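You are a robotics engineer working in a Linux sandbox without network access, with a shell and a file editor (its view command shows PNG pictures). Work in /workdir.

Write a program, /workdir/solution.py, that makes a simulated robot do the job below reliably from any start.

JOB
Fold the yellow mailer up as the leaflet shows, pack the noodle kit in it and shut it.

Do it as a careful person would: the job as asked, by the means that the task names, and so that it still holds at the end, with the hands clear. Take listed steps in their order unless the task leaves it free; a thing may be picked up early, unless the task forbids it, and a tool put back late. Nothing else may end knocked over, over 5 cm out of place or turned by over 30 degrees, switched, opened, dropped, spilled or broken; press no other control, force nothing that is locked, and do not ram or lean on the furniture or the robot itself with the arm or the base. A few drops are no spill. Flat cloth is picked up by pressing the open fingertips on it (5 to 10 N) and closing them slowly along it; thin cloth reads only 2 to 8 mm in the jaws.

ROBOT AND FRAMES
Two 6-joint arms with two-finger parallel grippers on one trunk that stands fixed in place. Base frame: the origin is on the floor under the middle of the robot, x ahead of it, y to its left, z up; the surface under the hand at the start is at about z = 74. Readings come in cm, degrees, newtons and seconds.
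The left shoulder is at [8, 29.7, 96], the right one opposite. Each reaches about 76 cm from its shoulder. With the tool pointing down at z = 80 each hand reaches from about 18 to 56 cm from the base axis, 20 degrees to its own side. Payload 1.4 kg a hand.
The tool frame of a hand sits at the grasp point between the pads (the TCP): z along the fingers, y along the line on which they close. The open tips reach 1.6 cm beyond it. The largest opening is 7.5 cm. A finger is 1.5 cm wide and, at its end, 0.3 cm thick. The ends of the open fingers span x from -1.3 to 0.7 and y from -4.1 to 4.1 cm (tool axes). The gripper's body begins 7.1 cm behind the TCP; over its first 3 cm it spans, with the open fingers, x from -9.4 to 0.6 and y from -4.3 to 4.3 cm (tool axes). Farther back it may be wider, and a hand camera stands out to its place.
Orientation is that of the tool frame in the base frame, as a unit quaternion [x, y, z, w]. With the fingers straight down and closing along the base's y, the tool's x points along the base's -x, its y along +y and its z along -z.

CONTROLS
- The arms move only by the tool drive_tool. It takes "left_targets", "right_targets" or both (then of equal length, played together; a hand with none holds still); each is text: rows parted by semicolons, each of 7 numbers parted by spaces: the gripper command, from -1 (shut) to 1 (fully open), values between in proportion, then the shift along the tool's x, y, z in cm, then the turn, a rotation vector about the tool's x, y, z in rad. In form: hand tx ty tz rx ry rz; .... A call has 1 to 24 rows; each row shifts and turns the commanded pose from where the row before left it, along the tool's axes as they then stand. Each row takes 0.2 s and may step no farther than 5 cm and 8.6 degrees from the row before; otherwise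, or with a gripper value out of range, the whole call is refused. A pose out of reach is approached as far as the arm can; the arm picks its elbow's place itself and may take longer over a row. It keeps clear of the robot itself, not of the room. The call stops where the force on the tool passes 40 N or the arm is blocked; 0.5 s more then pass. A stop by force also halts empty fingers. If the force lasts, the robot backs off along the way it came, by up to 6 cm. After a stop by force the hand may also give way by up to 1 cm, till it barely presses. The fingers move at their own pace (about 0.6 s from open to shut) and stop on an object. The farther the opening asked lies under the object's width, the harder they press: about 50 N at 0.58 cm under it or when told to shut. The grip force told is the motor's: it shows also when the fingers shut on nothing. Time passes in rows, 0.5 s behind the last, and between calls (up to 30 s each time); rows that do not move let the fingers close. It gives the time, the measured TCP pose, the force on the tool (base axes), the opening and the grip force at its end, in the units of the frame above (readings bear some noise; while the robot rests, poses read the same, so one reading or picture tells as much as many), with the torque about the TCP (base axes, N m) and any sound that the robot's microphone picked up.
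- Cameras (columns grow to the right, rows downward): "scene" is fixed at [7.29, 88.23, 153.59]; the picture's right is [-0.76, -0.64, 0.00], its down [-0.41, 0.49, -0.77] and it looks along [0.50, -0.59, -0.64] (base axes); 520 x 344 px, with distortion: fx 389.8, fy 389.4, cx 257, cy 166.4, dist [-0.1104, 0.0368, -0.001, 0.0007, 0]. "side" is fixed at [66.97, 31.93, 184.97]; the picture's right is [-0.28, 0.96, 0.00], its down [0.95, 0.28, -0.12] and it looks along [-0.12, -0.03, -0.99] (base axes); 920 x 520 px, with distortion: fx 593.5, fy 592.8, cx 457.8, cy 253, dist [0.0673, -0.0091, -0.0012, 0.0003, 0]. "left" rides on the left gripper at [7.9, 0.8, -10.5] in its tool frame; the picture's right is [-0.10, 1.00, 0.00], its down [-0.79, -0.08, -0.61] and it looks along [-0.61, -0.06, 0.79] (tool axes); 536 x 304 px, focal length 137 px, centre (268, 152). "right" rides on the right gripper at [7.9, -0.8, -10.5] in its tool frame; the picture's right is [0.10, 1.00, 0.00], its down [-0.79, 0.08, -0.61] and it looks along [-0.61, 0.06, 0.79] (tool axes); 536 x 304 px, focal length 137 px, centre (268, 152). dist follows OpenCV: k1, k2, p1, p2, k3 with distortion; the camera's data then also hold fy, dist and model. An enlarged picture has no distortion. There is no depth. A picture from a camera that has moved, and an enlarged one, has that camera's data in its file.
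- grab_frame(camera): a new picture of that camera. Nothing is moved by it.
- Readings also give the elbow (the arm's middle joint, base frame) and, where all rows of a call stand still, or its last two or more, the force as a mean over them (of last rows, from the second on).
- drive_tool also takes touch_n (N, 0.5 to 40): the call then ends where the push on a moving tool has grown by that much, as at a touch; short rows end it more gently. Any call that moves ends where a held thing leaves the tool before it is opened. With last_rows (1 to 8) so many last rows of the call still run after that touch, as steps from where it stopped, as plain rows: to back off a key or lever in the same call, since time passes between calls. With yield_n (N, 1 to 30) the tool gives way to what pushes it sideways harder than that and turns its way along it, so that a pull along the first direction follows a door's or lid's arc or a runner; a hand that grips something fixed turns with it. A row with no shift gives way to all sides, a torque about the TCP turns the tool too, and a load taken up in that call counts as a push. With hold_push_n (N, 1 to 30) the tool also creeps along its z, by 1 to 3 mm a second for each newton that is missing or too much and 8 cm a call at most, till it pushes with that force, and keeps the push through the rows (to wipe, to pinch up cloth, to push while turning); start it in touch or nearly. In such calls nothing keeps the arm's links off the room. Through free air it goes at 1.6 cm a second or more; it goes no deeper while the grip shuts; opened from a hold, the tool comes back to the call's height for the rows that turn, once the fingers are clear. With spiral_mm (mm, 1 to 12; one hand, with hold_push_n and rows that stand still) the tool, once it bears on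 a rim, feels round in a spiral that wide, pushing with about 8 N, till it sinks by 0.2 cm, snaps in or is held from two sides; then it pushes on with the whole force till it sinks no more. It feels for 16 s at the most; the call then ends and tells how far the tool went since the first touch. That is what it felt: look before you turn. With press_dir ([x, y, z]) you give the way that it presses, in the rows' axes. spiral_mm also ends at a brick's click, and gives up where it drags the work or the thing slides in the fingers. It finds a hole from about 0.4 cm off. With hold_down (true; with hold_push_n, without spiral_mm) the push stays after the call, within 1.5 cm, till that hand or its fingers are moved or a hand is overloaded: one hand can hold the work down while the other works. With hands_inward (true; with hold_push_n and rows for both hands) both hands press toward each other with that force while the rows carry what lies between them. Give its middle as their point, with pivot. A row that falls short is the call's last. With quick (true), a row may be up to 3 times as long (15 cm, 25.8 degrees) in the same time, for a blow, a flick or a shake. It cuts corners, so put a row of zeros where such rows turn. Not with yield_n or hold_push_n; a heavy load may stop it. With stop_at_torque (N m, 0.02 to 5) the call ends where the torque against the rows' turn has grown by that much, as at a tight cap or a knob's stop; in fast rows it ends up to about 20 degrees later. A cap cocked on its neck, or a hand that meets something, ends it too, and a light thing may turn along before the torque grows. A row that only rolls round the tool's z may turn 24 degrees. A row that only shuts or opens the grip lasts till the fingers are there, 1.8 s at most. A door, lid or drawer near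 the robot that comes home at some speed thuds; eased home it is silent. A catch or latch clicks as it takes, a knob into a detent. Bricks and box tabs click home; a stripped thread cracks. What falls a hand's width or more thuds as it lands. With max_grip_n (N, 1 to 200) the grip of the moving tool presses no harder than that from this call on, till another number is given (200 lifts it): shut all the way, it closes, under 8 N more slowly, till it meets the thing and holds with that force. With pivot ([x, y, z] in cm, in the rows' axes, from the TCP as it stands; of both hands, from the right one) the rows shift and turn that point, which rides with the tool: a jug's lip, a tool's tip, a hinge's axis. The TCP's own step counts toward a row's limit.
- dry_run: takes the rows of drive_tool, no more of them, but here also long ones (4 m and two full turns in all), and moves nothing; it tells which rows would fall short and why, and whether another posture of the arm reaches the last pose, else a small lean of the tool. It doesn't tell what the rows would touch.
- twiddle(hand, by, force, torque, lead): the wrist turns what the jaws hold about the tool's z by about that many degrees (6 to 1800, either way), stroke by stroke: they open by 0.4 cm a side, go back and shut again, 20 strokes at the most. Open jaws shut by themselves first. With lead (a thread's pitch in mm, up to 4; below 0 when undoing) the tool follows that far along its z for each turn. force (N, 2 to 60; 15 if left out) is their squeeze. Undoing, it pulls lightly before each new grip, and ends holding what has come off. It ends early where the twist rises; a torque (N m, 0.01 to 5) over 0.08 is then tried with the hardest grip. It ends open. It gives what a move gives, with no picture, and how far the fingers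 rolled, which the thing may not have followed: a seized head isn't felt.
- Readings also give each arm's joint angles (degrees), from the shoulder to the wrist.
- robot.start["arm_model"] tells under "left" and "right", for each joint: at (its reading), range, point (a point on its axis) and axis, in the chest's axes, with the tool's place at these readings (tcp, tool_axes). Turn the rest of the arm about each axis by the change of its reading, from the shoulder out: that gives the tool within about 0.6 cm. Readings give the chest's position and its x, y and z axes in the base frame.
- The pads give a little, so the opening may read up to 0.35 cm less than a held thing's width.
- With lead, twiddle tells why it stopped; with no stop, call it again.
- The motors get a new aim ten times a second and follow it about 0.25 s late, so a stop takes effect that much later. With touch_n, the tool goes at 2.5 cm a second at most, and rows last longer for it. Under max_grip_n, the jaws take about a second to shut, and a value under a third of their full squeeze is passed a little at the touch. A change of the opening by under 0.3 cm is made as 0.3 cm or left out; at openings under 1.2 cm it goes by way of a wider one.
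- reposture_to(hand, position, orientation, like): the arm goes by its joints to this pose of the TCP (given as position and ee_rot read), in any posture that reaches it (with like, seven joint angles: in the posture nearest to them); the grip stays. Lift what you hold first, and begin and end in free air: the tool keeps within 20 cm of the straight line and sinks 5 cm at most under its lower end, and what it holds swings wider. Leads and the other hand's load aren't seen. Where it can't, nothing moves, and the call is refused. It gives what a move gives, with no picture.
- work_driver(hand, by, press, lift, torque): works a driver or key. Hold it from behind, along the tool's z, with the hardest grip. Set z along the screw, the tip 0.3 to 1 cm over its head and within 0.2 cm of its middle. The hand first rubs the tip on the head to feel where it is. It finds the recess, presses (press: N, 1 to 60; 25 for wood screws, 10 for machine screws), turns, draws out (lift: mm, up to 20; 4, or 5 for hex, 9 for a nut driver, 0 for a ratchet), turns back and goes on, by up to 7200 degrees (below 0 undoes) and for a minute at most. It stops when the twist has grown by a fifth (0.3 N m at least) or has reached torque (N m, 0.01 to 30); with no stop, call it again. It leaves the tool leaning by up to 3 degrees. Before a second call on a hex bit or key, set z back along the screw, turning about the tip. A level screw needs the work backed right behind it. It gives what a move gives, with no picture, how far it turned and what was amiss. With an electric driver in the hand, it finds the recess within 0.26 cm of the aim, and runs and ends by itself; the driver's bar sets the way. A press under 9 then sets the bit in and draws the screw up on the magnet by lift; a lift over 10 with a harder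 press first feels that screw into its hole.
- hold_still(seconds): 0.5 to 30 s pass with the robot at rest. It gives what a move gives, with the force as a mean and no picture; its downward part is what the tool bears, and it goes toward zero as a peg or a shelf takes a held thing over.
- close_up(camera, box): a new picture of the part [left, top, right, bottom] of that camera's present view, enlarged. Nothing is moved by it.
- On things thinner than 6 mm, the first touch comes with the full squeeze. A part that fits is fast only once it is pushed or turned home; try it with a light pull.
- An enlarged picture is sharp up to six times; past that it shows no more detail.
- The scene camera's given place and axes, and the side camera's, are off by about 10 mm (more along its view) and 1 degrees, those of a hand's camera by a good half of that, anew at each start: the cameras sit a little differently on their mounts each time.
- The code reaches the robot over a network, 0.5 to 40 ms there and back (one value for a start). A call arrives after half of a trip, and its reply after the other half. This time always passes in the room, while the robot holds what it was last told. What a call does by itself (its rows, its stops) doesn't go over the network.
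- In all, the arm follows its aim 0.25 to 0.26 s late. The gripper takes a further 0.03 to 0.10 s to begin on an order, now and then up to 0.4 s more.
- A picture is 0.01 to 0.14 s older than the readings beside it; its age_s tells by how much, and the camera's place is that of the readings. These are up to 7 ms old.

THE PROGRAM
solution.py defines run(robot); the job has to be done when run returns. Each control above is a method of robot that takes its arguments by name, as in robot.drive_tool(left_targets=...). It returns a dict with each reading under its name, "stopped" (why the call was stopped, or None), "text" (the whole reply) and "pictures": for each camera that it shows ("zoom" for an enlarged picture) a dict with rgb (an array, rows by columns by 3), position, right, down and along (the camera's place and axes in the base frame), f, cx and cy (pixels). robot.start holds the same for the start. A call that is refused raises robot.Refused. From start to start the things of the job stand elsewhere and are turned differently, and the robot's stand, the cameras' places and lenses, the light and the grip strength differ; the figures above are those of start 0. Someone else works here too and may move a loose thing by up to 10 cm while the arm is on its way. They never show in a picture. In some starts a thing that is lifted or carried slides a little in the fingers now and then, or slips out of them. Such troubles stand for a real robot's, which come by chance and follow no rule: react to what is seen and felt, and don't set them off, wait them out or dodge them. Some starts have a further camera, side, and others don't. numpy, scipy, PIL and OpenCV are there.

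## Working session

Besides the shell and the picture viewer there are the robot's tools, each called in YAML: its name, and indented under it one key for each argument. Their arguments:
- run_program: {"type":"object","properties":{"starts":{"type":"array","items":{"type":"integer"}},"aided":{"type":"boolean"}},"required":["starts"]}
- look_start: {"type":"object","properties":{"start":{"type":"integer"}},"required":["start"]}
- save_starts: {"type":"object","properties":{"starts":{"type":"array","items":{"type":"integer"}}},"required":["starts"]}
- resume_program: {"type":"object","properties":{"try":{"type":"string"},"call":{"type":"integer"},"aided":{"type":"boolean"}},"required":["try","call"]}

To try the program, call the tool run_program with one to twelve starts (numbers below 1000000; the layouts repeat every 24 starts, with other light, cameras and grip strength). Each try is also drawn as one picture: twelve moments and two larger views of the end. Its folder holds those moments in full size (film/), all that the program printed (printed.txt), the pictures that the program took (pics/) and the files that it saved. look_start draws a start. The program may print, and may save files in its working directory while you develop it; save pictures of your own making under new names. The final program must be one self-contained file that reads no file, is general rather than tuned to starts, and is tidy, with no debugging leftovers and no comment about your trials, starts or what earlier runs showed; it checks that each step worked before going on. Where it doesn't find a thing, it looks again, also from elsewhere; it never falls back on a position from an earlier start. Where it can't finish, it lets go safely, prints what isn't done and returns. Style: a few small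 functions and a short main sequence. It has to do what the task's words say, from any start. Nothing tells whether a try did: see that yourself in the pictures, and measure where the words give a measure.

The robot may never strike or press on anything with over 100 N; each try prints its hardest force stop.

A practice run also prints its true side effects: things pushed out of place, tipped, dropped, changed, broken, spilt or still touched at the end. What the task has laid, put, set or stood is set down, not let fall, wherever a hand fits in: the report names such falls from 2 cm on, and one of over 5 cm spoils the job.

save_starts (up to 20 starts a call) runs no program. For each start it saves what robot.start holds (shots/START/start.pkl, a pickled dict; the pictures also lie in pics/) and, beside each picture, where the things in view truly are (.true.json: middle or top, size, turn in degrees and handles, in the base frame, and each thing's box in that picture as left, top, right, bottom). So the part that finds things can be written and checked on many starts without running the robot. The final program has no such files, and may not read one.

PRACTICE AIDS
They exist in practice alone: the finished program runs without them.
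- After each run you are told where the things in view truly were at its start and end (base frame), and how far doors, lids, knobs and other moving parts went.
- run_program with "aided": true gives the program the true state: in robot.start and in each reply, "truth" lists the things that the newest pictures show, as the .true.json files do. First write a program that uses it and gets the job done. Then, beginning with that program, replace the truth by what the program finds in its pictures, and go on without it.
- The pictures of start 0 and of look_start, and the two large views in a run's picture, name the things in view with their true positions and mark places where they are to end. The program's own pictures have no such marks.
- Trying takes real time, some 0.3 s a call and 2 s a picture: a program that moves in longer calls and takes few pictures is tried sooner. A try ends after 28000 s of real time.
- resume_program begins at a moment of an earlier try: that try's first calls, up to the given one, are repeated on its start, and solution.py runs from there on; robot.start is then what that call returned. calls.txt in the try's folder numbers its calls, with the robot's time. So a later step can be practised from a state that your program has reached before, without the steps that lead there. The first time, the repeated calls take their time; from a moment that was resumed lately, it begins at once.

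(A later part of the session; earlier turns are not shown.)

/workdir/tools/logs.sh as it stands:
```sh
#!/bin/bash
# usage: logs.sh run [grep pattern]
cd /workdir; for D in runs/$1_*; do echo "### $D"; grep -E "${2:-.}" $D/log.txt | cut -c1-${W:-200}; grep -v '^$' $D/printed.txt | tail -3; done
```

```bash
cd /workdir && W=130 tools/logs.sh 113 'pried|over|LOOK.*=|==|rouble|TROU|stopped|reach'
```

```text
### runs/113_start0
== calibrated @58 t=117
  trouble there was nothing to touch under the hand
  !#178 stopped in row 7 (right hand): the arm was blocked; the commanded pose is now the measured one
  !#197  right hand out of reach, approached as far as the arm can: row 13 (row 13: joint 4 at its end (1 is at the shoulder); sho
== aside @215 t=396
  !#227 stopped in row 7 (right hand): the force on the tool passed its limit at 40 N (the readings are from after the stop); the 
  trouble a hand met something: stopped in row 7 (right hand): the force on the tool passed its limit at 40 N (the readings are fr
  !#230  right hand out of reach, approached as far as the arm can: row 5 (row 5: the arm can't take that pose from this posture; 
  !#242 stopped in row 13 (right hand): the force on the tool passed its limit at 40 N (the readings are from after the stop); the
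  trouble a hand met something: stopped in row 13 (right hand): the force on the tool passed its limit at 40 N (the readings are f
  !#245  right hand out of reach, approached as far as the arm can: row 9 (row 9: joint 4 at its end (1 is at the shoulder); short
== place @316 t=535
#333 pried 0 8 3.4 table -0.32: fr=11  | r(3.1 -6.9 4.8) lag(0.1 0.1 0.2) F(-1 -1 0)
#344 pried 30 3 3.8 table -0.21: fr=84  | r(3.1 -7.8 4.9) lag(0.2 1.1 0.3) F(-2 -2 -1)
#351 LOOK 0.95 (40.7 0.9 355) err(-0.4 0.3 -0.5) fr=37/40
== raise front @351 t=586
#367 pried 0 10 4.4 table -0.07: M(41.1 0.4 -4 0) fr=40  | l(-0.2 26.5 4.1) lag(0.1 -0.1 0.6) F(-0 -1 -1)
#377 pried 65 1 3.6 table -0.18: tu=61  | l(0.2 29.3 4.2) lag(-0.3 -2.8 0.4) F(0 10 10)
#384 LOOK 1.03 (40.6 0.5 355) err(-0.4 0.2 -0.8) tu=26/28
== raise tuck @384 t=639
#412 over 154 tip 153: M(40.8 0.1 -3 8) ba=94  | l(-0.2 6.2 0.4) lag(0.1 -3.1 1.5) F(-0 11 -0)
#419 LOOK 1.03 (40.3 0.4 356) err(-0.5 0.2 -0.9) ba=45/45 fr=31/32 LBea=-4/0 RBea=-5/0
#442 over 144 tip 141: LBea=-17 RBea=-17 ba=145 li=-4 tu=24  | l(-0.3 3.9 2.2) lag(-0.1 -0.6 0.3) F(-1 4 8)
#449 LOOK 0.98 (40.3 0.3 356) err(-0.5 0.1 -0.8) ba=84/86 LBea=-10/-5 li=6/0 RBea=-5/-5 tu=12/24
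== back @449 t=775
#467 over 144 tip 142: LFea=-10 RFea=-10 fr=143  | r(2.7 -3.6 2.3) lag(0.0 0.5 0.2) F(-1 -2 5)
#474 LOOK 1.22 (40.6 0.4 357) err(-0.5 0.2 -0.4) ba=79/74 fr=88/85 LBea=-10/-5 LFea=-5/-1 RFea=-9/-1 tu=11/66
== front @474 t=837
#481 LOOK 0.90 (41.6 -0.3 -89) err(-0.4 -0.1 -0.3) RFea=-7/-1 tu=11/66?
#499 LOOK 0.90 (41.6 -0.2 -90) err(-0.4 0.1 -0.0) fr=90/86? RBea=95/89 RFea=85/89 tu=11/66
== right ears @499 t=917
#505 LOOK 0.95 (41.6 0.2 -92) err(-0.7 0.3 -1.7) fr=91/87 RBea=94/89 RFea=85/89 tu=11/66?
#523 LOOK 0.94 (41.9 -0.1 -90) err(-0.4 0.0 -0.3) fr=90/86? LBea=85/89 LFea=85/90 RBea=95/89 RFea=85/89 tu=11/66
== left ears @523 t=991
### runs/113_start1
== calibrated @58 t=116
== aside @73 t=167
== place @110 t=221
#127 pried 0 8 3.4 table -0.12:  | r(3.6 -7.0 5.1) lag(-0.1 0.1 0.1) F(-0 -0 -0) w0.02
#138 pried 30 3 3.8 table -0.14: M(41.4 1.0 4 0) fr=61  | r(3.5 -9.9 5.0) lag(0.1 2.8 0.2) F(1 -8 8)
#145 LOOK 0.90 (41.2 1.0 4) err(-0.2 0.1 -0.1) fr=26/27
== raise front @145 t=273
#162 pried 0 10 4.4 table 0.18: fr=27  | l(0.1 26.2 4.8) lag(-0.1 -0.1 0.2) F(0 -1 -1)
#172 pried 65 1 3.6 table 0.13: M(41.3 0.7 4 0) tu=83  | l(0.1 27.2 4.9) lag(-0.1 -1.1 0.1) F(2 2 2)
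#179 LOOK 0.88 (41.1 0.6 3) err(-0.2 -0.1 -0.5) tu=40/40
== raise tuck @179 t=327
#207 over 154 tip 145: M(41.1 0.3 5 8) ba=94  | l(-0.0 6.1 0.6) lag(0.2 -3.0 1.3) F(1 10 2)
#214 LOOK 0.92 (40.9 0.4 5) err(-0.2 0.0 0.5) ba=48/45 LBea=-5/0 tu=16/38
#241 over 148 tip 143: M(41.1 0.3 6 0) LBea=-25 RBea=-25 ba=148 li=-9 tu=28  | l(-0.2 3.4 2.4) lag(0.1 -0.3 -0.2) F(-1 5 8)
#248 LOOK 0.90 (40.9 0.2 5) err(-0.2 -0.2 -0.7) ba=88/88 LBea=-15/-12 RBea=-15/-12 tu=12/31
== back @248 t=465
#268 over 148 tip 143: LFea=-10 RFea=-10 fr=143  | r(3.2 -3.7 2.4) lag(-0.1 0.4 -0.1) F(0 -3 6)
#275 LOOK 1.03 (40.8 0.4 5) err(-0.5 -0.1 -0.6) ba=80/75 fr=115/85 LBea=-16/-12 LFea=25/-1 li=-4/0 RFea=-15/-1 tu=12/66
== front @275 t=528
#282 LOOK 0.91 (42.3 -0.5 -89) err(-0.0 -0.2 0.4) fr=116/86 LFea=25/-1 RFea=-14/-1 tu=12/66?
#300 LOOK 0.78 (42.3 -0.5 -89) err(0.0 -0.2 0.1) fr=115/86? LFea=25/-1 RBea=90/91 RFea=85/91 tu=12/66
== right ears @300 t=608
#306 LOOK 0.89 (42.1 0.0 -91) err(0.1 0.0 0.5) fr=114/86 LFea=25/-1 RFea=85/91 tu=12/66?
#324 LOOK 0.79 (42.1 -0.2 -90) err(0.1 -0.3 0.7) fr=114/86? LBea=85/93 LFea=85/89 RFea=85/91 tu=12/66
== left ears @324 t=682
### runs/113_start14
== calibrated @58 t=115
== aside @73 t=168
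== place @178 t=320
#194 pried 0 8 3.4 table -0.20:  | r(3.5 -6.8 5.2) lag(-0.2 0.2 -0.0) F(-1 -1 0)
#205 pried 30 3 3.8 table -0.10: M(40.5 0.6 -8 0)  | r(3.6 -7.1 5.2) lag(-0.1 0.3 0.1) F(-0 0 -1)
#216 pried 0 10 4.4 table -0.12:  | r(3.7 -7.1 5.1) lag(-0.1 0.3 0.1) F(0 -0 -2)
#240 pried 65 1 3.6 table -0.26: M(40.3 0.7 -9 0) fr=57  | r(3.3 -10.4 4.8) lag(0.3 3.5 0.3) F(1 -8 8)
#247 LOOK 0.88 (40.1 0.8 351) err(-0.1 0.2 -0.1) fr=25/27
== raise front @247 t=428
#263 pried 0 4 3.8 table -0.06: fr=27  | l(-0.1 26.2 4.2) lag(-0.0 -0.1 0.6) F(1 0 -0)
#272 pried 0 8 3.4 table 0.01:  | l(-0.1 26.3 4.2) lag(0.0 -0.2 0.6) F(-0 0 1)
#281 pried 30 3 3.8 table 0.04: M(40.2 0.3 -10 0) tu=58  | l(-0.3 29.4 4.4) lag(-0.3 -3.1 0.5) F(-2 9 8)
#288 LOOK 0.88 (40.0 0.6 351) err(-0.2 0.3 0.5) tu=23/26
== raise tuck @288 t=491
#317 over 152 tip 153: M(39.8 -0.2 -9 3) ba=95  | l(0.1 6.5 0.5) lag(0.0 -2.8 1.5) F(1 9 -1)
#324 LOOK 0.86 (39.5 0.3 351) err(-0.3 0.3 -0.4) ba=41/46 li=5/0 RBea=-14/0 tu=21/25
#347 over 144 tip 142: LBea=-18 RBea=-18 ba=146 li=-10  | l(-0.3 4.0 2.3) lag(-0.1 -0.5 0.3) F(-2 6 10)
#354 LOOK 0.85 (39.6 -0.0 351) err(-0.2 0.1 -0.0) ba=85/86 LBea=-6/-7 RBea=-9/-7
== back @354 t=629
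#374 over 150 tip 142: M(40.2 -0.2 -9 0) LFea=-14 RFea=-14 fr=145  | r(2.9 -3.4 2.4) lag(0.1 0.6 -0.2) F(-1 -3 5)
#381 LOOK 0.99 (40.0 -0.2 351) err(-0.2 0.0 0.2) ba=80/81 fr=90/87 LFea=10/-1 RFea=-9/-1
== front @381 t=694
#388 LOOK 1.15 (42.0 -0.1 -88) err(-0.0 0.0 0.9) LFea=10/-1
#406 LOOK 1.02 (41.9 0.1 -89) err(0.0 0.3 0.3) ba=74/75? LFea=3/-1 RBea=90/90 RFea=85/91
== right ears @406 t=774
#412 LOOK 1.07 (42.0 0.1 -90) err(-0.0 0.3 0.1) RFea=85/91
#430 LOOK 0.95 (42.0 -0.1 -89) err(0.0 0.1 0.6) LBea=85/91 LFea=85/89 RFea=85/91
== left ears @430 t=849
### runs/113_start4
== calibrated @57 t=112
== aside @73 t=163
  trouble a place on the table is out of reach
  trouble a place on the table is out of reach
== place @174 t=313
#192 pried 0 8 3.4 table -0.09:  | r(3.5 -6.9 5.1) lag(0.0 0.2 0.2) F(0 -0 1)
#202 pried 30 3 3.8 table -0.05: M(41.1 1.0 1 0)  | r(3.7 -7.3 5.1) lag(0.1 0.2 0.3) F(2 0 -1)
#213 pried 0 10 4.4 table -0.15:  | r(3.6 -7.4 4.9) lag(0.2 0.2 0.3) F(-1 0 -0)
#239 pried 65 1 3.6 table -0.21:  | r(3.5 -7.1 4.9) lag(0.2 0.2 0.3) F(-0 -0 0)
#250 pried 0 4 3.8 table -0.16: M(40.9 1.2 0 0)  | r(3.7 -7.1 5.1) lag(0.1 0.2 0.1) F(-1 -0 0)
#261 pried 0 8 3.4 table -0.17:  | r(3.6 -7.1 5.0) lag(0.3 0.3 0.2) F(0 -0 0)
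#286 pried 30 3 3.8 table -0.06: M(40.8 1.5 -1 0)  | r(3.5 -7.4 4.9) lag(0.3 0.4 0.4) F(1 -0 -2)
#297 pried 0 10 4.4 table -0.17:  | r(3.5 -7.5 4.8) lag(0.3 0.4 0.4) F(-0 -1 -1)
#308 pried 65 1 3.6 table -0.19: fr=68  | r(3.2 -9.4 4.9) lag(0.6 2.3 0.2) F(1 -6 7)
#315 LOOK 1.01 (40.9 1.8 -1) err(0.1 0.2 -0.2) fr=30/34
== raise front @315 t=519
#332 pried 0 4 3.8 table -0.07: fr=34  | l(0.0 26.2 4.6) lag(0.2 -0.1 0.1) F(1 -0 -0)
#343 pried 0 8 3.4 table -0.07:  | l(0.1 26.2 4.6) lag(0.2 -0.0 0.1) F(0 1 -0)
#354 pried 30 3 3.8 table -0.06: tu=65  | l(0.3 28.8 4.8) lag(-0.0 -2.6 -0.0) F(-2 8 11)
#361 LOOK 1.03 (40.7 1.5 -2) err(0.0 0.0 -0.7) tu=28/30
== raise tuck @361 t=586
#393 over 158 tip 156: M(40.3 1.0 1 8) ba=93  | l(-0.0 6.3 0.4) lag(0.5 -3.1 1.2) F(-1 10 1)
#400 LOOK 0.87 (40.4 -0.8 1) err(0.2 -0.2 0.6) ba=36/42 fr=38/31 tu=4/30
#425 over 148 tip 144: LBea=-28 RBea=-28 ba=149 li=-9 tu=22  | l(-0.1 3.1 2.4) lag(0.2 -0.3 -0.1) F(-2 5 8)
#432 LOOK 0.92 (40.2 -0.6 0) err(0.0 -0.0 0.2) ba=89/89 fr=37/31 LBea=-14/-13 RBea=-14/-13 tu=21/23
== back @432 t=726
#452 over 148 tip 143: LFea=-11 RFea=-11 fr=144  | r(3.1 -3.9 2.2) lag(0.3 0.7 0.1) F(1 -4 5)
#459 LOOK 1.40 (40.3 -0.2 0) err(-0.0 0.2 0.4) ba=78/75 fr=93/86 tu=22/67
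== front @459 t=789
#466 LOOK 1.05 (41.8 -0.3 -88) err(0.1 0.0 -0.5) tu=22/67?
#484 LOOK 1.03 (41.0 0.9 -88) err(0.1 0.1 -0.0) ba=90/89? RBea=85/40 RFea=85/89 tu=22/65
== right ears @484 t=870
#490 LOOK 1.08 (41.5 0.4 -90) err(0.1 0.2 -0.8) RBea=84/40 RFea=85/89 tu=22/65?
#508 LOOK 0.97 (41.6 0.2 -89) err(0.2 0.0 -0.0) ba=80/81? LBea=90/90 LFea=85/88 RBea=84/40 RFea=85/89 tu=22/65
== left ears @508 t=944
### runs/113_start5
== calibrated @58 t=116
== aside @73 t=168
== place @143 t=266
#160 pried 0 8 3.4 table -0.13: M(40.9 0.7 -2 0) fr=3  | r(3.4 -6.9 5.1) lag(0.1 0.2 0.1) F(-0 -1 -1)
#171 pried 30 3 3.8 table -0.06: fr=58  | r(3.4 -10.1 5.0) lag(0.2 3.2 0.3) F(1 -8 7)
#178 LOOK 0.84 (40.8 1.1 358) err(-0.1 0.2 -0.2) fr=20/26
== raise front @178 t=319
#194 pried 0 10 4.4 table 0.13: fr=26 tu=2  | l(0.2 26.7 4.7) lag(-0.1 -0.4 0.2) F(1 0 -0)
#205 pried 65 1 3.6 table -0.00: M(40.8 0.7 -3 0) tu=55  | l(-0.3 29.5 4.6) lag(-0.1 -3.2 0.2) F(-0 9 8)
#212 LOOK 0.86 (40.7 0.8 357) err(-0.1 0.1 0.3) fr=19/26 tu=23/24
== raise tuck @212 t=373
#241 over 156 tip 149: M(40.7 0.3 -2 2) ba=96  | l(0.1 6.3 0.5) lag(-0.1 -3.2 1.3) F(1 10 1)
#248 LOOK 0.86 (40.4 0.4 358) err(-0.2 0.0 -0.1) ba=50/46 fr=21/26 li=-5/0 RBea=-8/0
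#273 over 148 tip 142: LBea=-25 RBea=-25 ba=148 li=-6 tu=20  | l(-0.2 3.3 2.4) lag(-0.1 -0.5 -0.1) F(-0 4 7)
#280 LOOK 0.85 (40.5 0.4 358) err(-0.2 -0.1 -0.3) ba=87/88 fr=20/26 LBea=-15/-12 RBea=-15/-12 tu=23/20
== back @280 t=512
#300 over 148 tip 143: LFea=-13 RFea=-13 fr=144  | r(3.2 -3.6 2.4) lag(0.1 0.5 -0.1) F(-0 -4 5)
#307 LOOK 0.85 (40.1 0.8 358) err(-0.6 0.2 0.2) ba=83/73 fr=110/86 LBea=-16/-12 LFea=-15/-1 RFea=-15/-1 tu=25/68
== front @307 t=575
#314 LOOK 0.64 (41.6 -1.1 -89) err(-0.1 -0.2 -0.2) fr=110/86 LFea=-15/-1 RFea=-14/-1 tu=27/68?
#314 LOOK 0.64 (41.6 -1.1 271) err(-0.1 -0.2 -0.2) fr=110/86 LFea=-15/-1 RFea=-14/-1 tu=27/68?
#317 LOOK 0.78 (41.7 -1.2 -89) err(-0.0 -0.3 -0.1) fr=111/86 LFea=-14/-1? RFea=-13/-1 tu=31/67
#335 LOOK 0.62 (41.6 -0.9 -90) err(-0.1 0.1 0.0) fr=108/86? LFea=-15/-1 RBea=85/88 RFea=85/90 tu=33/67
#335 LOOK 0.62 (41.6 -0.9 270) err(-0.1 0.1 0.0) fr=108/86? LFea=-15/-1 RFea=85/90 tu=33/67
#339 LOOK 0.89 (41.7 -1.0 -90) err(-0.0 -0.0 0.0) fr=111/86 LFea=-12/-1 RFea=85/90 tu=38/67?
== right ears @339 t=665
#346 LOOK 0.83 (41.9 -0.1 -90) err(-0.0 0.0 0.7) fr=111/87 LFea=-12/-1 RFea=85/90 tu=43/67?
#364 LOOK 0.76 (41.9 -0.1 -90) err(0.0 -0.1 -0.1) ba=76/78? fr=111/87? LBea=85/89 LFea=85/88 RFea=85/90 tu=41/67
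== left ears @364 t=742
```

```bash
cd /workdir && wc -l src/*.py exp.py && cat src/motion.py
```

```text
   84 src/dev.py
   20 src/frame.py
  144 src/looks.py
  283 src/motion.py
  449 src/steps.py
  394 src/steps_089.py
  206 src/vision.py
   31 exp.py
 1611 total
import re
from contextlib import contextmanager, suppress
from itertools import cycle, islice, product

import cv2
import numpy as np
from scipy.optimize import least_squares, minimize
from scipy.spatial.transform import Rotation

HANDS = ('left', 'right')
UP = np.array([0., 0., 1.])
TABLE_Z = 74.


class Trouble(Exception):
    """A step that could not be done."""


def vec(*values):
    return np.array(values, float)


def unit(v):
    return v / np.linalg.norm(v)


def sin(degrees):
    return np.sin(np.radians(degrees))


def cos(degrees):
    return np.cos(np.radians(degrees))


def wrap(degrees):
    return (degrees + 180) % 360 - 180


def rotation(radians):
    return cv2.Rodrigues(np.asarray(radians, float))[0]


def turn(axis, degrees):
    return rotation(np.radians(degrees) * unit(np.asarray(axis, float)))


def turn_between(first, second):
    """The rotation vector from one orientation to another, in the axes of the first."""
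    return Rotation.from_matrix(first.T @ second).as_rotvec()


def other(hand):
    return HANDS[hand == 'left']


def tool_axes(camera_side, lean=(0, 0, 0)):
    """A tool that points down, then leans so that the wrist goes the way of lean, by its length in degrees."""
    x = unit(vec(camera_side[0], camera_side[1], 0))
    return rotation(np.radians(np.cross(UP, lean))) @ np.stack([x, np.cross(-UP, x), -UP], 1)


# ---- The arm: a pose is (place of the fingertips' end, orientation) ----

SHOULDER = {'left': vec(6, 30, 96), 'right': vec(6, -30, 96)}
UPPER_ARM, FOREARM, ELBOW_BEND, WRIST = 26.4, 25.23, np.radians(13.75), 7.39
WRIST_TO_TIP, TCP_TO_TIP = vec(4.38, 0, 18.25), vec(0, 0, 1.6)
WIDEST = 7.5
JOINT_LOW = np.radians([-140, -88, 22, -88, -88, -118])
JOINT_HIGH = np.radians([140, 118, 175, 88, 88, 118])
JOINT_STIFFNESS = vec(28000, 28000, 28000, 2200, 1800, 1000)


def forward(hand, q):
    """The pose at these joint angles, and how the fingertips move with each joint."""
    swing = rotation(q[0] * UP)
    shoulder = SHOULDER[hand] + 2 * swing[:, 0]
    elbow = shoulder + UPPER_ARM * swing @ vec(np.sin(q[1]), 0, np.cos(q[1]))
    fore = q[1] + q[2] - ELBOW_BEND
    pitch_joint = elbow + FOREARM * swing @ vec(np.sin(fore), 0, np.cos(fore))
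    pitched = swing @ rotation([0, q[1:4].sum(), 0])
    wrist = pitch_joint + WRIST * pitched[:, 2]
    axes = pitched @ rotation([q[4], 0, 0]) @ rotation([0, 0, q[5]])
    tip = wrist + axes @ WRIST_TO_TIP
    points = np.array([SHOULDER[hand], shoulder, elbow, pitch_joint, wrist, wrist])
    hinges = np.array([UP] + 3 * [swing[:, 1]] + [pitched[:, 0], axes[:, 2]])
    return (tip, axes), np.cross(hinges, tip - points)


def joints(hand, pose):
    """The joint angles of a pose; beyond the arm's length the elbow comes out below its range."""
    wrist = pose[0] - pose[1] @ WRIST_TO_TIP - SHOULDER[hand]
    swing = np.arctan2(wrist[1], wrist[0])
    axes = rotation(-swing * UP) @ pose[1]
    pitch = np.arctan2(axes[0, 2], axes[2, 2]) % (2 * np.pi)
    out = np.hypot(*wrist[:2]) - 2 - WRIST * np.sin(pitch)
    up = wrist[2] - WRIST * np.cos(pitch)
    bend = np.arccos(np.clip((out ** 2 + up ** 2 - UPPER_ARM ** 2 - FOREARM ** 2) / (2 * UPPER_ARM * FOREARM), -1, 1))
    lift = np.arctan2(out, up) - np.arctan2(FOREARM * np.sin(bend), UPPER_ARM + FOREARM * np.cos(bend))
    elbow = bend + ELBOW_BEND
    return vec(swing, lift, elbow, pitch - lift - elbow,
               np.arcsin(np.clip(-axes[1, 2], -1, 1)), np.arctan2(axes[1, 0], axes[1, 1]))


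REST_RATES = {hand: forward(hand, joints(hand, (SHOULDER[hand] + (24, 0, -6), tool_axes((-1, 0)))))[1] for hand in HANDS}


def slack(hand, pose):
    """Degrees by which the pose keeps off the nearest joint limit."""
    q = joints(hand, pose)
    return np.degrees(min((q - JOINT_LOW).min(), (JOINT_HIGH - q).min()))


def nearest_reach(hand, pose):
    """The pose itself or, where a joint would pass its limit, one that turns the tool as little as keeps the fingertips there."""
    if slack(hand, pose) > 0:
        return pose

    def misses(q):
        tip, axes = forward(hand, q)[0]
        return np.r_[tip - pose[0], 2 * turn_between(axes, pose[1])]

    start = np.clip(joints(hand, pose), JOINT_LOW + .01, JOINT_HIGH - .01)
    return forward(hand, least_squares(misses, start, bounds=(JOINT_LOW, JOINT_HIGH)).x)[0]


def corrected(hand, pose, errors):
    """Where a pose that the motors tell truly lies. The errors are six of the joints and a shift of the fingertips."""
    tip, axes = forward(hand, joints(hand, pose) + errors[:6])[0]
    return tip + errors[6:9] - errors[:6] @ REST_RATES[hand], axes


def for_motors(hand, pose, errors):
    """The pose to ask of the motors."""
    tip = pose[0] - errors[6:9] + errors[:6] @ REST_RATES[hand]
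    q = joints(hand, (tip, pose[1]))
    reached, axes = forward(hand, q - errors[:6])[0]
    return nearest_reach(hand, (reached + tip - forward(hand, q)[0][0], axes))


def loaded(hand, pose, force):
    """The aim with which the soft arm stands at a pose while it exerts a force there."""
    q = joints(hand, pose)
    return forward(hand, q + forward(hand, q)[1] @ force / JOINT_STIFFNESS)[0]


def lifted(pose, height):
    return pose[0] + height * UP, pose[1]


def backed(pose, depth):
    return pose[0] - depth * pose[1][:, 2], pose[1]


def swung(pose, point, axis, degrees):
    spin = turn(axis, degrees)
    return point + spin @ (pose[0] - point), spin @ pose[1]


def blend(first, second, share):
    return (first[0] + share * (second[0] - first[0]),
            first[1] @ rotation(share * turn_between(first[1], second[1])))


def row_text(first, second):
    grip = np.clip(2 * second[2] / WIDEST - 1, -1, 1)
    shift = first[1].T @ (second[0] - second[1] @ TCP_TO_TIP - first[0]) + TCP_TO_TIP
    return ' '.join('%.5f' % v for v in (grip, *shift, *turn_between(first[1], second[1])))


def in_rows(starts, paths, step):
    """Cuts the hands' paths into rows of (fingertips, orientation, opening), leg by leg together."""
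    rows = {hand: [starts[hand]] for hand in paths}
    for leg in range(max(map(len, paths.values()))):
        ends = {hand: (rows[hand][-1], (*path[min(leg, len(path) - 1)], rows[hand][-1][2])) for hand, path in paths.items()}
        count = int(np.ceil(max(max(np.linalg.norm(b[0] - a[0]) / step, 1, abs(b[2] - a[2]) / step,
                                    np.linalg.norm(turn_between(a[1], b[1])) / .11) for a, b in ends.values())))
        for hand, (a, b) in ends.items():
            rows[hand] += [(*nearest_reach(hand, blend(a, b, share)), a[2] + share * (b[2] - a[2]))
                           for share in np.arange(1, count + 1) / count]
    return rows


class Arms:
    """Both arms, driven to true poses once their errors are known."""

    def __init__(self, robot):
        self.robot, self.reply, self.clicks = robot, robot.start, 0
        self.errors = {name: np.zeros(15) for name in (*HANDS, 'scene')}
        self.command = {hand: self.reading(hand) for hand in HANDS}
        self.gap = {hand: WIDEST if self.width(hand) > 4 else 0. for hand in HANDS}

    def call(self, control, **arguments):
        try:
            reply = getattr(self.robot, control)(**arguments)
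        except self.robot.Refused as refusal:
            raise Trouble(f'the robot refused: {refusal}') from refusal
        self.clicks += sum(line.count('click') for line in reply['text'].splitlines() if 'heard' in line)
        if 'left_position' in reply:
            self.reply = reply
        return reply

    def reading(self, hand):
        axes = Rotation.from_quat(self.reply[hand + '_ee_rot']).as_matrix()
        return self.reply[hand + '_position'] + axes @ TCP_TO_TIP, axes

    def pose(self, hand):
        return corrected(hand, self.reading(hand), self.errors[hand])

    def aim(self, hand):
        return corrected(hand, self.command[hand], self.errors[hand])

    def lag(self, hand):
        """How far the fingertips are kept from their aim."""
        return self.aim(hand)[0] - self.pose(hand)[0]

    def force(self, hand):
        return vec(*self.reply[hand + '_ft_force'])

    def width(self, hand):
        return self.reply[hand + '_gripper_width']

    def wait(self, seconds):
        self.call('hold_still', seconds=seconds)

    def move(self, hand, poses, step=3., **options):
        self.move_both({hand: poses}, step, **options)

    def move_both(self, paths, step=3., **options):
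        """Drives each hand through its poses; a third entry of a pose is the jaws' opening."""
        if any(pose[0][2] < TABLE_Z + 2 and slack(hand, pose) < -4 for hand, path in paths.items() for pose in path):
            raise Trouble('a place on the table is out of reach')
        self.drive({hand: [(*for_motors(hand, pose, self.errors[hand]), *pose[2:]) for pose in path]
                    for hand, path in paths.items()}, step, options)

    def drive(self, paths, step, options):
        rows = in_rows({hand: (*self.command[hand], self.gap[hand]) for hand in paths}, paths, step)
        total = min(map(len, rows.values())) - 1
        for first in range(0, total, 24):
            last = min(total, first + 24)
            targets = {hand + '_targets': ';'.join(row_text(*rows[hand][k:k + 2]) for k in range(first, last)) for hand in paths}
            reply = self.call('drive_tool', **targets, **options)
            self.command.update({hand: rows[hand][last][:2] for hand in paths})
            self.gap.update({hand: rows[hand][last][2] for hand in paths})
            if reply['stopped']:
                wanted, self.command = self.command, {hand: self.reading(hand) for hand in HANDS}
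                if 'left the tool' not in reply['stopped']:
                    raise Trouble('a hand met something: ' + reply['stopped'])
                row = first + int(re.search(r'row (\d+)', reply['stopped']).group(1))
                return self.drive({hand: rows[hand][row:] if hand in paths else [wanted[hand]] for hand in HANDS}, step, options)
            if 'out of reach' in reply['text']:
                for hand in paths:
                    self.command_afresh(hand)

    def command_afresh(self, hand):
        """Makes the command known again after a call that ended elsewhere than it was told."""
        self.command[hand] = self.reading(hand)
        with suppress(Trouble):
            self.call('reposture_to', hand=hand, position=list(self.reply[hand + '_position']),
                      orientation=list(self.reply[hand + '_ee_rot']))

    def route(self, hand, pose, height):
        """Poses that lead up to a height, across by the joints, and down to a pose."""
        ends = [nearest_reach(hand, (vec(*tip[:2], max(tip[2], TABLE_Z + height)), axes)) for tip, axes in (self.aim(hand), pose[:2])]
        first, last = (joints(hand, end) for end in ends)
        across = [forward(hand, first + share * (last - first))[0] for share in np.linspace(0, 1, 7)]
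        return [(vec(*tip[:2], max(tip[2], TABLE_Z + height)), axes) for tip, axes in across] + [pose]

    def travel(self, poses, height=10.):
        self.move_both({hand: self.route(hand, pose, height) for hand, pose in poses.items()}, step=4.)

    def feel_down(self, poses):
        """Lowers hands from about a centimetre above a surface until they touch it. Gives the poses of touch."""
        self.move_both({hand: [pose] for hand, pose in poses.items()}, step=1.5)
        free = {hand: self.force(hand) for hand in poses}
        touch = {}
        for depth in np.arange(.3, 3.1, .3):
            self.move_both({hand: [lifted(pose, -depth)] for hand, pose in poses.items() if hand not in touch})
            for hand in set(poses) - set(touch):
                if (self.force(hand) - free[hand])[2] > 3.5:
                    touch[hand] = (vec(*poses[hand][0][:2], self.pose(hand)[0][2]), poses[hand][1])
            if len(touch) == len(poses):
                return touch
        raise Trouble('there was nothing to touch under the hand')
```

```bash
cd /workdir && cat src/frame.py src/vision.py
```

```text
class Frame:
    """Where a thing lies on the table. The mailer's x runs along its base and its y toward the lid."""

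    def __init__(self, x, y, yaw):
        self.place, self.yaw, self.axes = vec(x, y, TABLE_Z), yaw, turn(UP, yaw)
        self.x, self.y = self.axes[:, 0], self.axes[:, 1]

    def at(self, x, y, z=0.):
        return self.place + self.axes @ vec(x, y, z)

    def local(self, point):
        return (point - self.place) @ self.axes

    def carry(self, faces):
        return [face @ self.axes.T + self.place for face in faces]

    def toward(self, goal, share):
        return Frame(*(self.place + share * (goal.place - self.place))[:2], self.yaw + share * wrap(goal.yaw - self.yaw))


# ---- What the things look like ----

def both_sides(outline):
    return outline + [(-x, y) for x, y in outline[::-1]]


def both_ends(outline):
    return outline + [(x, -y) for x, y in outline[::-1]]


def blank_panels():
    """Each panel of the flat blank as (the panel that it hangs on, a point of its crease, its way out, its outline)."""
    panels = {
        'base': (None, (0, 0), (0, 1), both_sides([(10.59, -6.6), (10.59, 6.6)])),
        'front': ('base', (0, -6.6), (0, -1), both_sides([(.4, -11.85), (.9, -12.3), (1.05, -12.82), (10.34, -12.82), (10.34, -6.6)])),
        'back': ('base', (0, 6.6), (0, 1), both_sides([(10.34, 6.6), (10.34, 12.82)])),
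        'lid': ('back', (0, 12.82), (0, 1), both_sides([(9.76, 12.82), (9.76, 25.77)])),
        'tuck': ('lid', (0, 25.77), (0, 1), both_sides([(9.3, 25.77), (9.3, 29.3), (8.7, 30.7), (7.3, 31.32)]))}
    ear = [(10.34, 6.84), (16.1, 6.84), (16.45, 7.17), (16.45, 11.1), (14.04, 12.39), (10.34, 12.68)]
    wing = [(9.76, 13), (10.4, 13.1), (11.4, 13.6), (12.88, 15), (14.04, 16.65), (15.06, 18.47), (15.06, 23.32), (9.76, 25.25)]
    for hand, side in SIDE.items():
        for name, parent, outline in [
                ('front ear', 'front', [(x, -y) for x, y in ear]), ('back ear', 'back', ear), ('wing', 'lid', wing),
                ('side', 'base', both_ends([(10.59, 6.7), (16.77, 6.7)])),
                ('rim', hand + ' side', both_ends([(16.77, 6.42), (17.26, 6.42)])),
                ('liner', hand + ' rim', both_ends([(17.26, 6.42), (23.2, 6.1)]))]:
            outline = [(side * x, y) for x, y in outline]
            panels[f'{hand} {name}'] = parent, outline[0], (side, 0), outline
    return panels


def rim_points(corners):
    """Points about a centimetre apart round a polygon; its corners are among them."""
    return np.concatenate([np.linspace(a, b, int(np.linalg.norm(b - a)) + 1, endpoint=False)
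                           for a, b in zip(corners, np.roll(corners, -1, 0))])


SIDE = {'left': -1, 'right': 1}
PANELS = blank_panels()
RIMS = {name: rim_points(np.array([(x, y, 0.) for x, y in panel[3]])) for name, panel in PANELS.items()}


def mailer_faces(folds):
    """The mailer's panels in its own frame, with the creases folded by the given degrees."""
    placed = {None: (np.eye(3), .1 * UP)}
    for name, (parent, (x, y), (dx, dy), _) in PANELS.items():
        axes, shift = placed[parent]
        folded = axes @ turn((dy, -dx, 0), folds.get(name, 0))
        placed[name] = folded, shift + (axes - folded) @ vec(x, y, 0)
    return [RIMS[name] @ placed[name][0].T + placed[name][1] for name in PANELS]


KIT_LENGTH, KIT_WIDTH, KIT_HEIGHT, KIT_STRIPE = 17., 5.6, 3.8, .25


def kit_faces():
    """The red of the kit's top and long sides, each running anticlockwise as seen from outside."""
    x, y, z = KIT_LENGTH / 2, KIT_WIDTH / 2, KIT_HEIGHT
    near, low = KIT_STRIPE * KIT_WIDTH - y, KIT_STRIPE * KIT_HEIGHT
    return [rim_points(np.array(corners)) for corners in (
        [(-x, near, z), (x, near, z), (x, y, z), (-x, y, z)],
        [(-x, -y, low), (x, -y, low), (x, -y, z), (-x, -y, z)], [(x, y, low), (-x, y, low), (-x, y, z), (x, y, z)])]


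class View:
    """A picture with its camera."""

    def __init__(self, name, picture, reading, errors):
        self.name, self.picture, self.reading = name, picture, reading
        self.correct(errors)
        self.rgb = cv2.GaussianBlur(picture['rgb'].astype(np.float32), (0, 0), .7)
        red, green, blue = np.moveaxis(self.rgb + 2, 2, 0)
        self.yellow = (green > 1.7 * blue) & (red < 1.8 * green) & (green > 25)
        printed = ((red > 1.6 * green) & (green < 1.7 * blue) & (red > 35)).astype(np.uint8)
        printed = cv2.morphologyEx(printed, cv2.MORPH_CLOSE, np.ones((3, 3)))
        self.red = np.zeros(printed.shape, np.uint8)
        for patch in cv2.findContours(printed, cv2.RETR_EXTERNAL, cv2.CHAIN_APPROX_SIMPLE)[0]:
            cv2.fillConvexPoly(self.red, cv2.convexHull(patch), 1)
        self.red = self.red > 0
        self.plain = (blue > .3 * np.percentile(blue, 85)) | self.yellow | self.red
        self.proof = {colour: (1.6 * mask - .6 * self.plain).astype(np.float32) for colour, mask in (('yellow', self.yellow), ('red', self.red))}

    def correct(self, errors):
        """Puts the camera where it truly is; the last six errors are those of its mount."""
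        place, axes = vec(*self.picture['position']), np.stack([self.picture[key] for key in ('right', 'down', 'along')], 1)
        if self.name in HANDS:
            tip, tool = corrected(self.name, self.reading, errors)
            spin = tool @ self.reading[1].T
            place, axes = tip + spin @ (place - self.reading[0]), spin @ axes
        self.place, self.axes = place + axes @ errors[9:12], axes @ rotation(errors[12:])

    def pixels(self, points):
        picture = self.picture
        local = (points - self.place) @ self.axes
        x, y = np.moveaxis(np.clip(local[..., :2] / np.maximum(local[..., 2:], .5), -9, 9), -1, 0)
        k1, k2, p1, p2, _ = picture.get('dist', np.zeros(5))
        square = np.minimum(x * x + y * y, 2)
        scale = 1 + k1 * square + k2 * square ** 2
        x, y = x * scale + 2 * p1 * x * y + p2 * (square + 2 * x * x), y * scale + 2 * p2 * x * y + p1 * (square + 2 * y * y)
        return np.stack([picture['cx'] - .5 + picture['f'] * x, picture['cy'] - .5 + picture.get('fy', picture['f']) * y], -1)

    def sample(self, image, pixels):
        """An image's values at pixels given as a table; 0 outside the picture."""
        return cv2.remap(image.astype(np.float32), pixels.astype(np.float32), None, cv2.INTER_LINEAR)

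    def drawn(self, faces, colour):
        """The pixels that the faces cover; the kit's show from outside only."""
        mask = np.zeros(self.yellow.shape, np.uint8)
        for face in faces:
            corners = np.round(16 * self.pixels(face)).astype(np.int32)
            if colour == 'yellow' or cv2.contourArea(corners, oriented=True) < 0:
                cv2.fillPoly(mask, [corners], 1, shift=4)
        return mask

    def outline(self, faces, colour, reach):
        """Looks for the colour's edge across the faces' silhouette. Gives the numbers of the points that have one,
        their normals and where it lies, and how many points should have one."""
        rims = [self.pixels(face) for face in faces]
        points = np.concatenate(rims)
        along = np.concatenate([np.roll(rim, -1, 0) - np.roll(rim, 1, 0) for rim in rims])
        normals = along[:, ::-1] * (1, -1) / (np.linalg.norm(along, axis=1, keepdims=True) + 1e-9)
        across = lambda offsets: points[:, None] + normals[:, None] * offsets[:, None]
        covered = self.sample(self.drawn(faces, colour), across(vec(-3.5, -2, 2, 3.5))).reshape(-1, 2, 2).mean(2)
        normals *= np.sign(covered[:, :1] - covered[:, 1:])
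        silhouette = np.abs(covered[:, 0] - covered[:, 1]) > .9
        offsets = np.arange(-reach - 2, reach + 2.1, .5)
        tint = self.rgb @ {'yellow': vec(0, 1, -1), 'red': vec(1, -1.3, 0)}[colour]
        proof, tint = (self.sample(image, across(offsets)) for image in (self.proof[colour], tint))
        drop = np.clip(tint[:, 3:-5] - tint[:, 5:-3], 0, None) * (proof[:, :-8] > .4) * (proof[:, 8:] < -.3)
        offsets = offsets[4:-4]
        peak = offsets[np.argmax(drop / (1 + (offsets / reach) ** 2), 1)]
        weight = drop ** 2 * (np.abs(offsets - peak[:, None]) < 1.6)
        found = np.flatnonzero(silhouette & (weight.sum(1) > 0))
        shift = weight[found] @ offsets / weight[found].sum(1)
        in_sight = self.sample(self.plain, across(np.arange(-3., 4))).min(1) > .5
        return found, normals[found], points[found] + shift[:, None] * normals[found], (silhouette & in_sight).sum()


def fit(views, colour, arrange, guess, spread, reaches=(14, 9, 5, 3, 3)):
    """Finds the values with which the silhouettes of the faces that arrange gives lie on the colour's edges.
    Gives the values and the share of the silhouettes that agrees."""
    guess = values = vec(*guess)
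    for reach in reaches:
        faces = arrange(values)
        edges = [view.outline(faces, colour, reach) for view in views]

        def misses(trial):
            points = np.concatenate(arrange(trial))
            return np.concatenate([((view.pixels(points[found]) - spots) * normals).sum(1)
                                   for view, (found, normals, spots, _) in zip(views, edges)])

        def costs(trial):
            miss, scale = misses(trial), reach / 4
            return np.r_[np.sign(miss) * scale * np.sqrt(np.log1p((miss / scale) ** 2)), (trial - guess) / spread]

        values = least_squares(costs, values, x_scale=spread, max_nfev=6).x
    return values, (np.abs(misses(values)) < 1.8).sum() / max(30, sum(edge[3] for edge in edges))


def search(views, colour, faces, xs, ys, yaws):
    """The best of a grid of frames for the faces, by how much of them falls on their colour."""
    points = np.concatenate([face.mean(0) + share * (face[start::2 * len(faces) // 4 + 1] - face.mean(0)) for face in faces
                             for start, share in ((0, .9), (4, .5))])
    places = np.array([(x, y, TABLE_Z) for x in xs for y in ys])
    scores = [sum(view.sample(view.proof[colour], view.pixels(places[:, None] + points @ turn(UP, yaw).T)).mean(1)
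                  for view in views) for yaw in yaws]
    yaw, place = np.unravel_index(np.argmax(scores), np.shape(scores))
    return Frame(*places[place, :2], yaws[yaw])


def cover(views, colour, faces):
    """Grows with each pixel of their colour that the faces cover and falls with each of another."""
    return sum(cv2.sumElems(view.proof[colour] * view.drawn(faces, colour))[0] for view in views)


def climb(score, guess, steps):
    """The values near a guess that score best."""
    values = vec(*guess)
    for size in (1, .5, .2):
        simplex = np.vstack([values, values + size * np.diag(steps)])
        values = minimize(lambda v: -score(v), values, method='Nelder-Mead', options=dict(initial_simplex=simplex, xatol=.03, fatol=3)).x
    return values


ARM_SPREAD = np.r_[np.radians([1, 1, 1, 4, 2, 2]), .3, .3, .3, .8, .5, .9, np.radians([.5, .5, .5])]
SCENE_SPREAD = np.r_[1, 1, 2, np.radians([1, 1, 1])]


def fit_errors(views, frame):
    """Finds the errors of both arms and their cameras and of the scene camera from views of the flat blank.
    Gives them, the blank's frame and the share of its silhouettes that agrees."""
    flat = mailer_faces({})

    def errors(values):
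        return {'left': values[3:18], 'right': values[18:33], 'scene': np.r_[np.zeros(9), values[33:]]}

    def arrange(values):
        for view in views:
            view.correct(errors(values)[view.name])
        return Frame(*values[:3]).carry(flat)

    spread = np.r_[9, 9, 20, ARM_SPREAD, ARM_SPREAD, SCENE_SPREAD] / 6
    values, share = fit(views, 'yellow', arrange, np.r_[frame.place[:2], frame.yaw, np.zeros(36)], spread, (25, 18, 12, 8, 5, 4))
    return errors(values), Frame(*values[:3]), share
```

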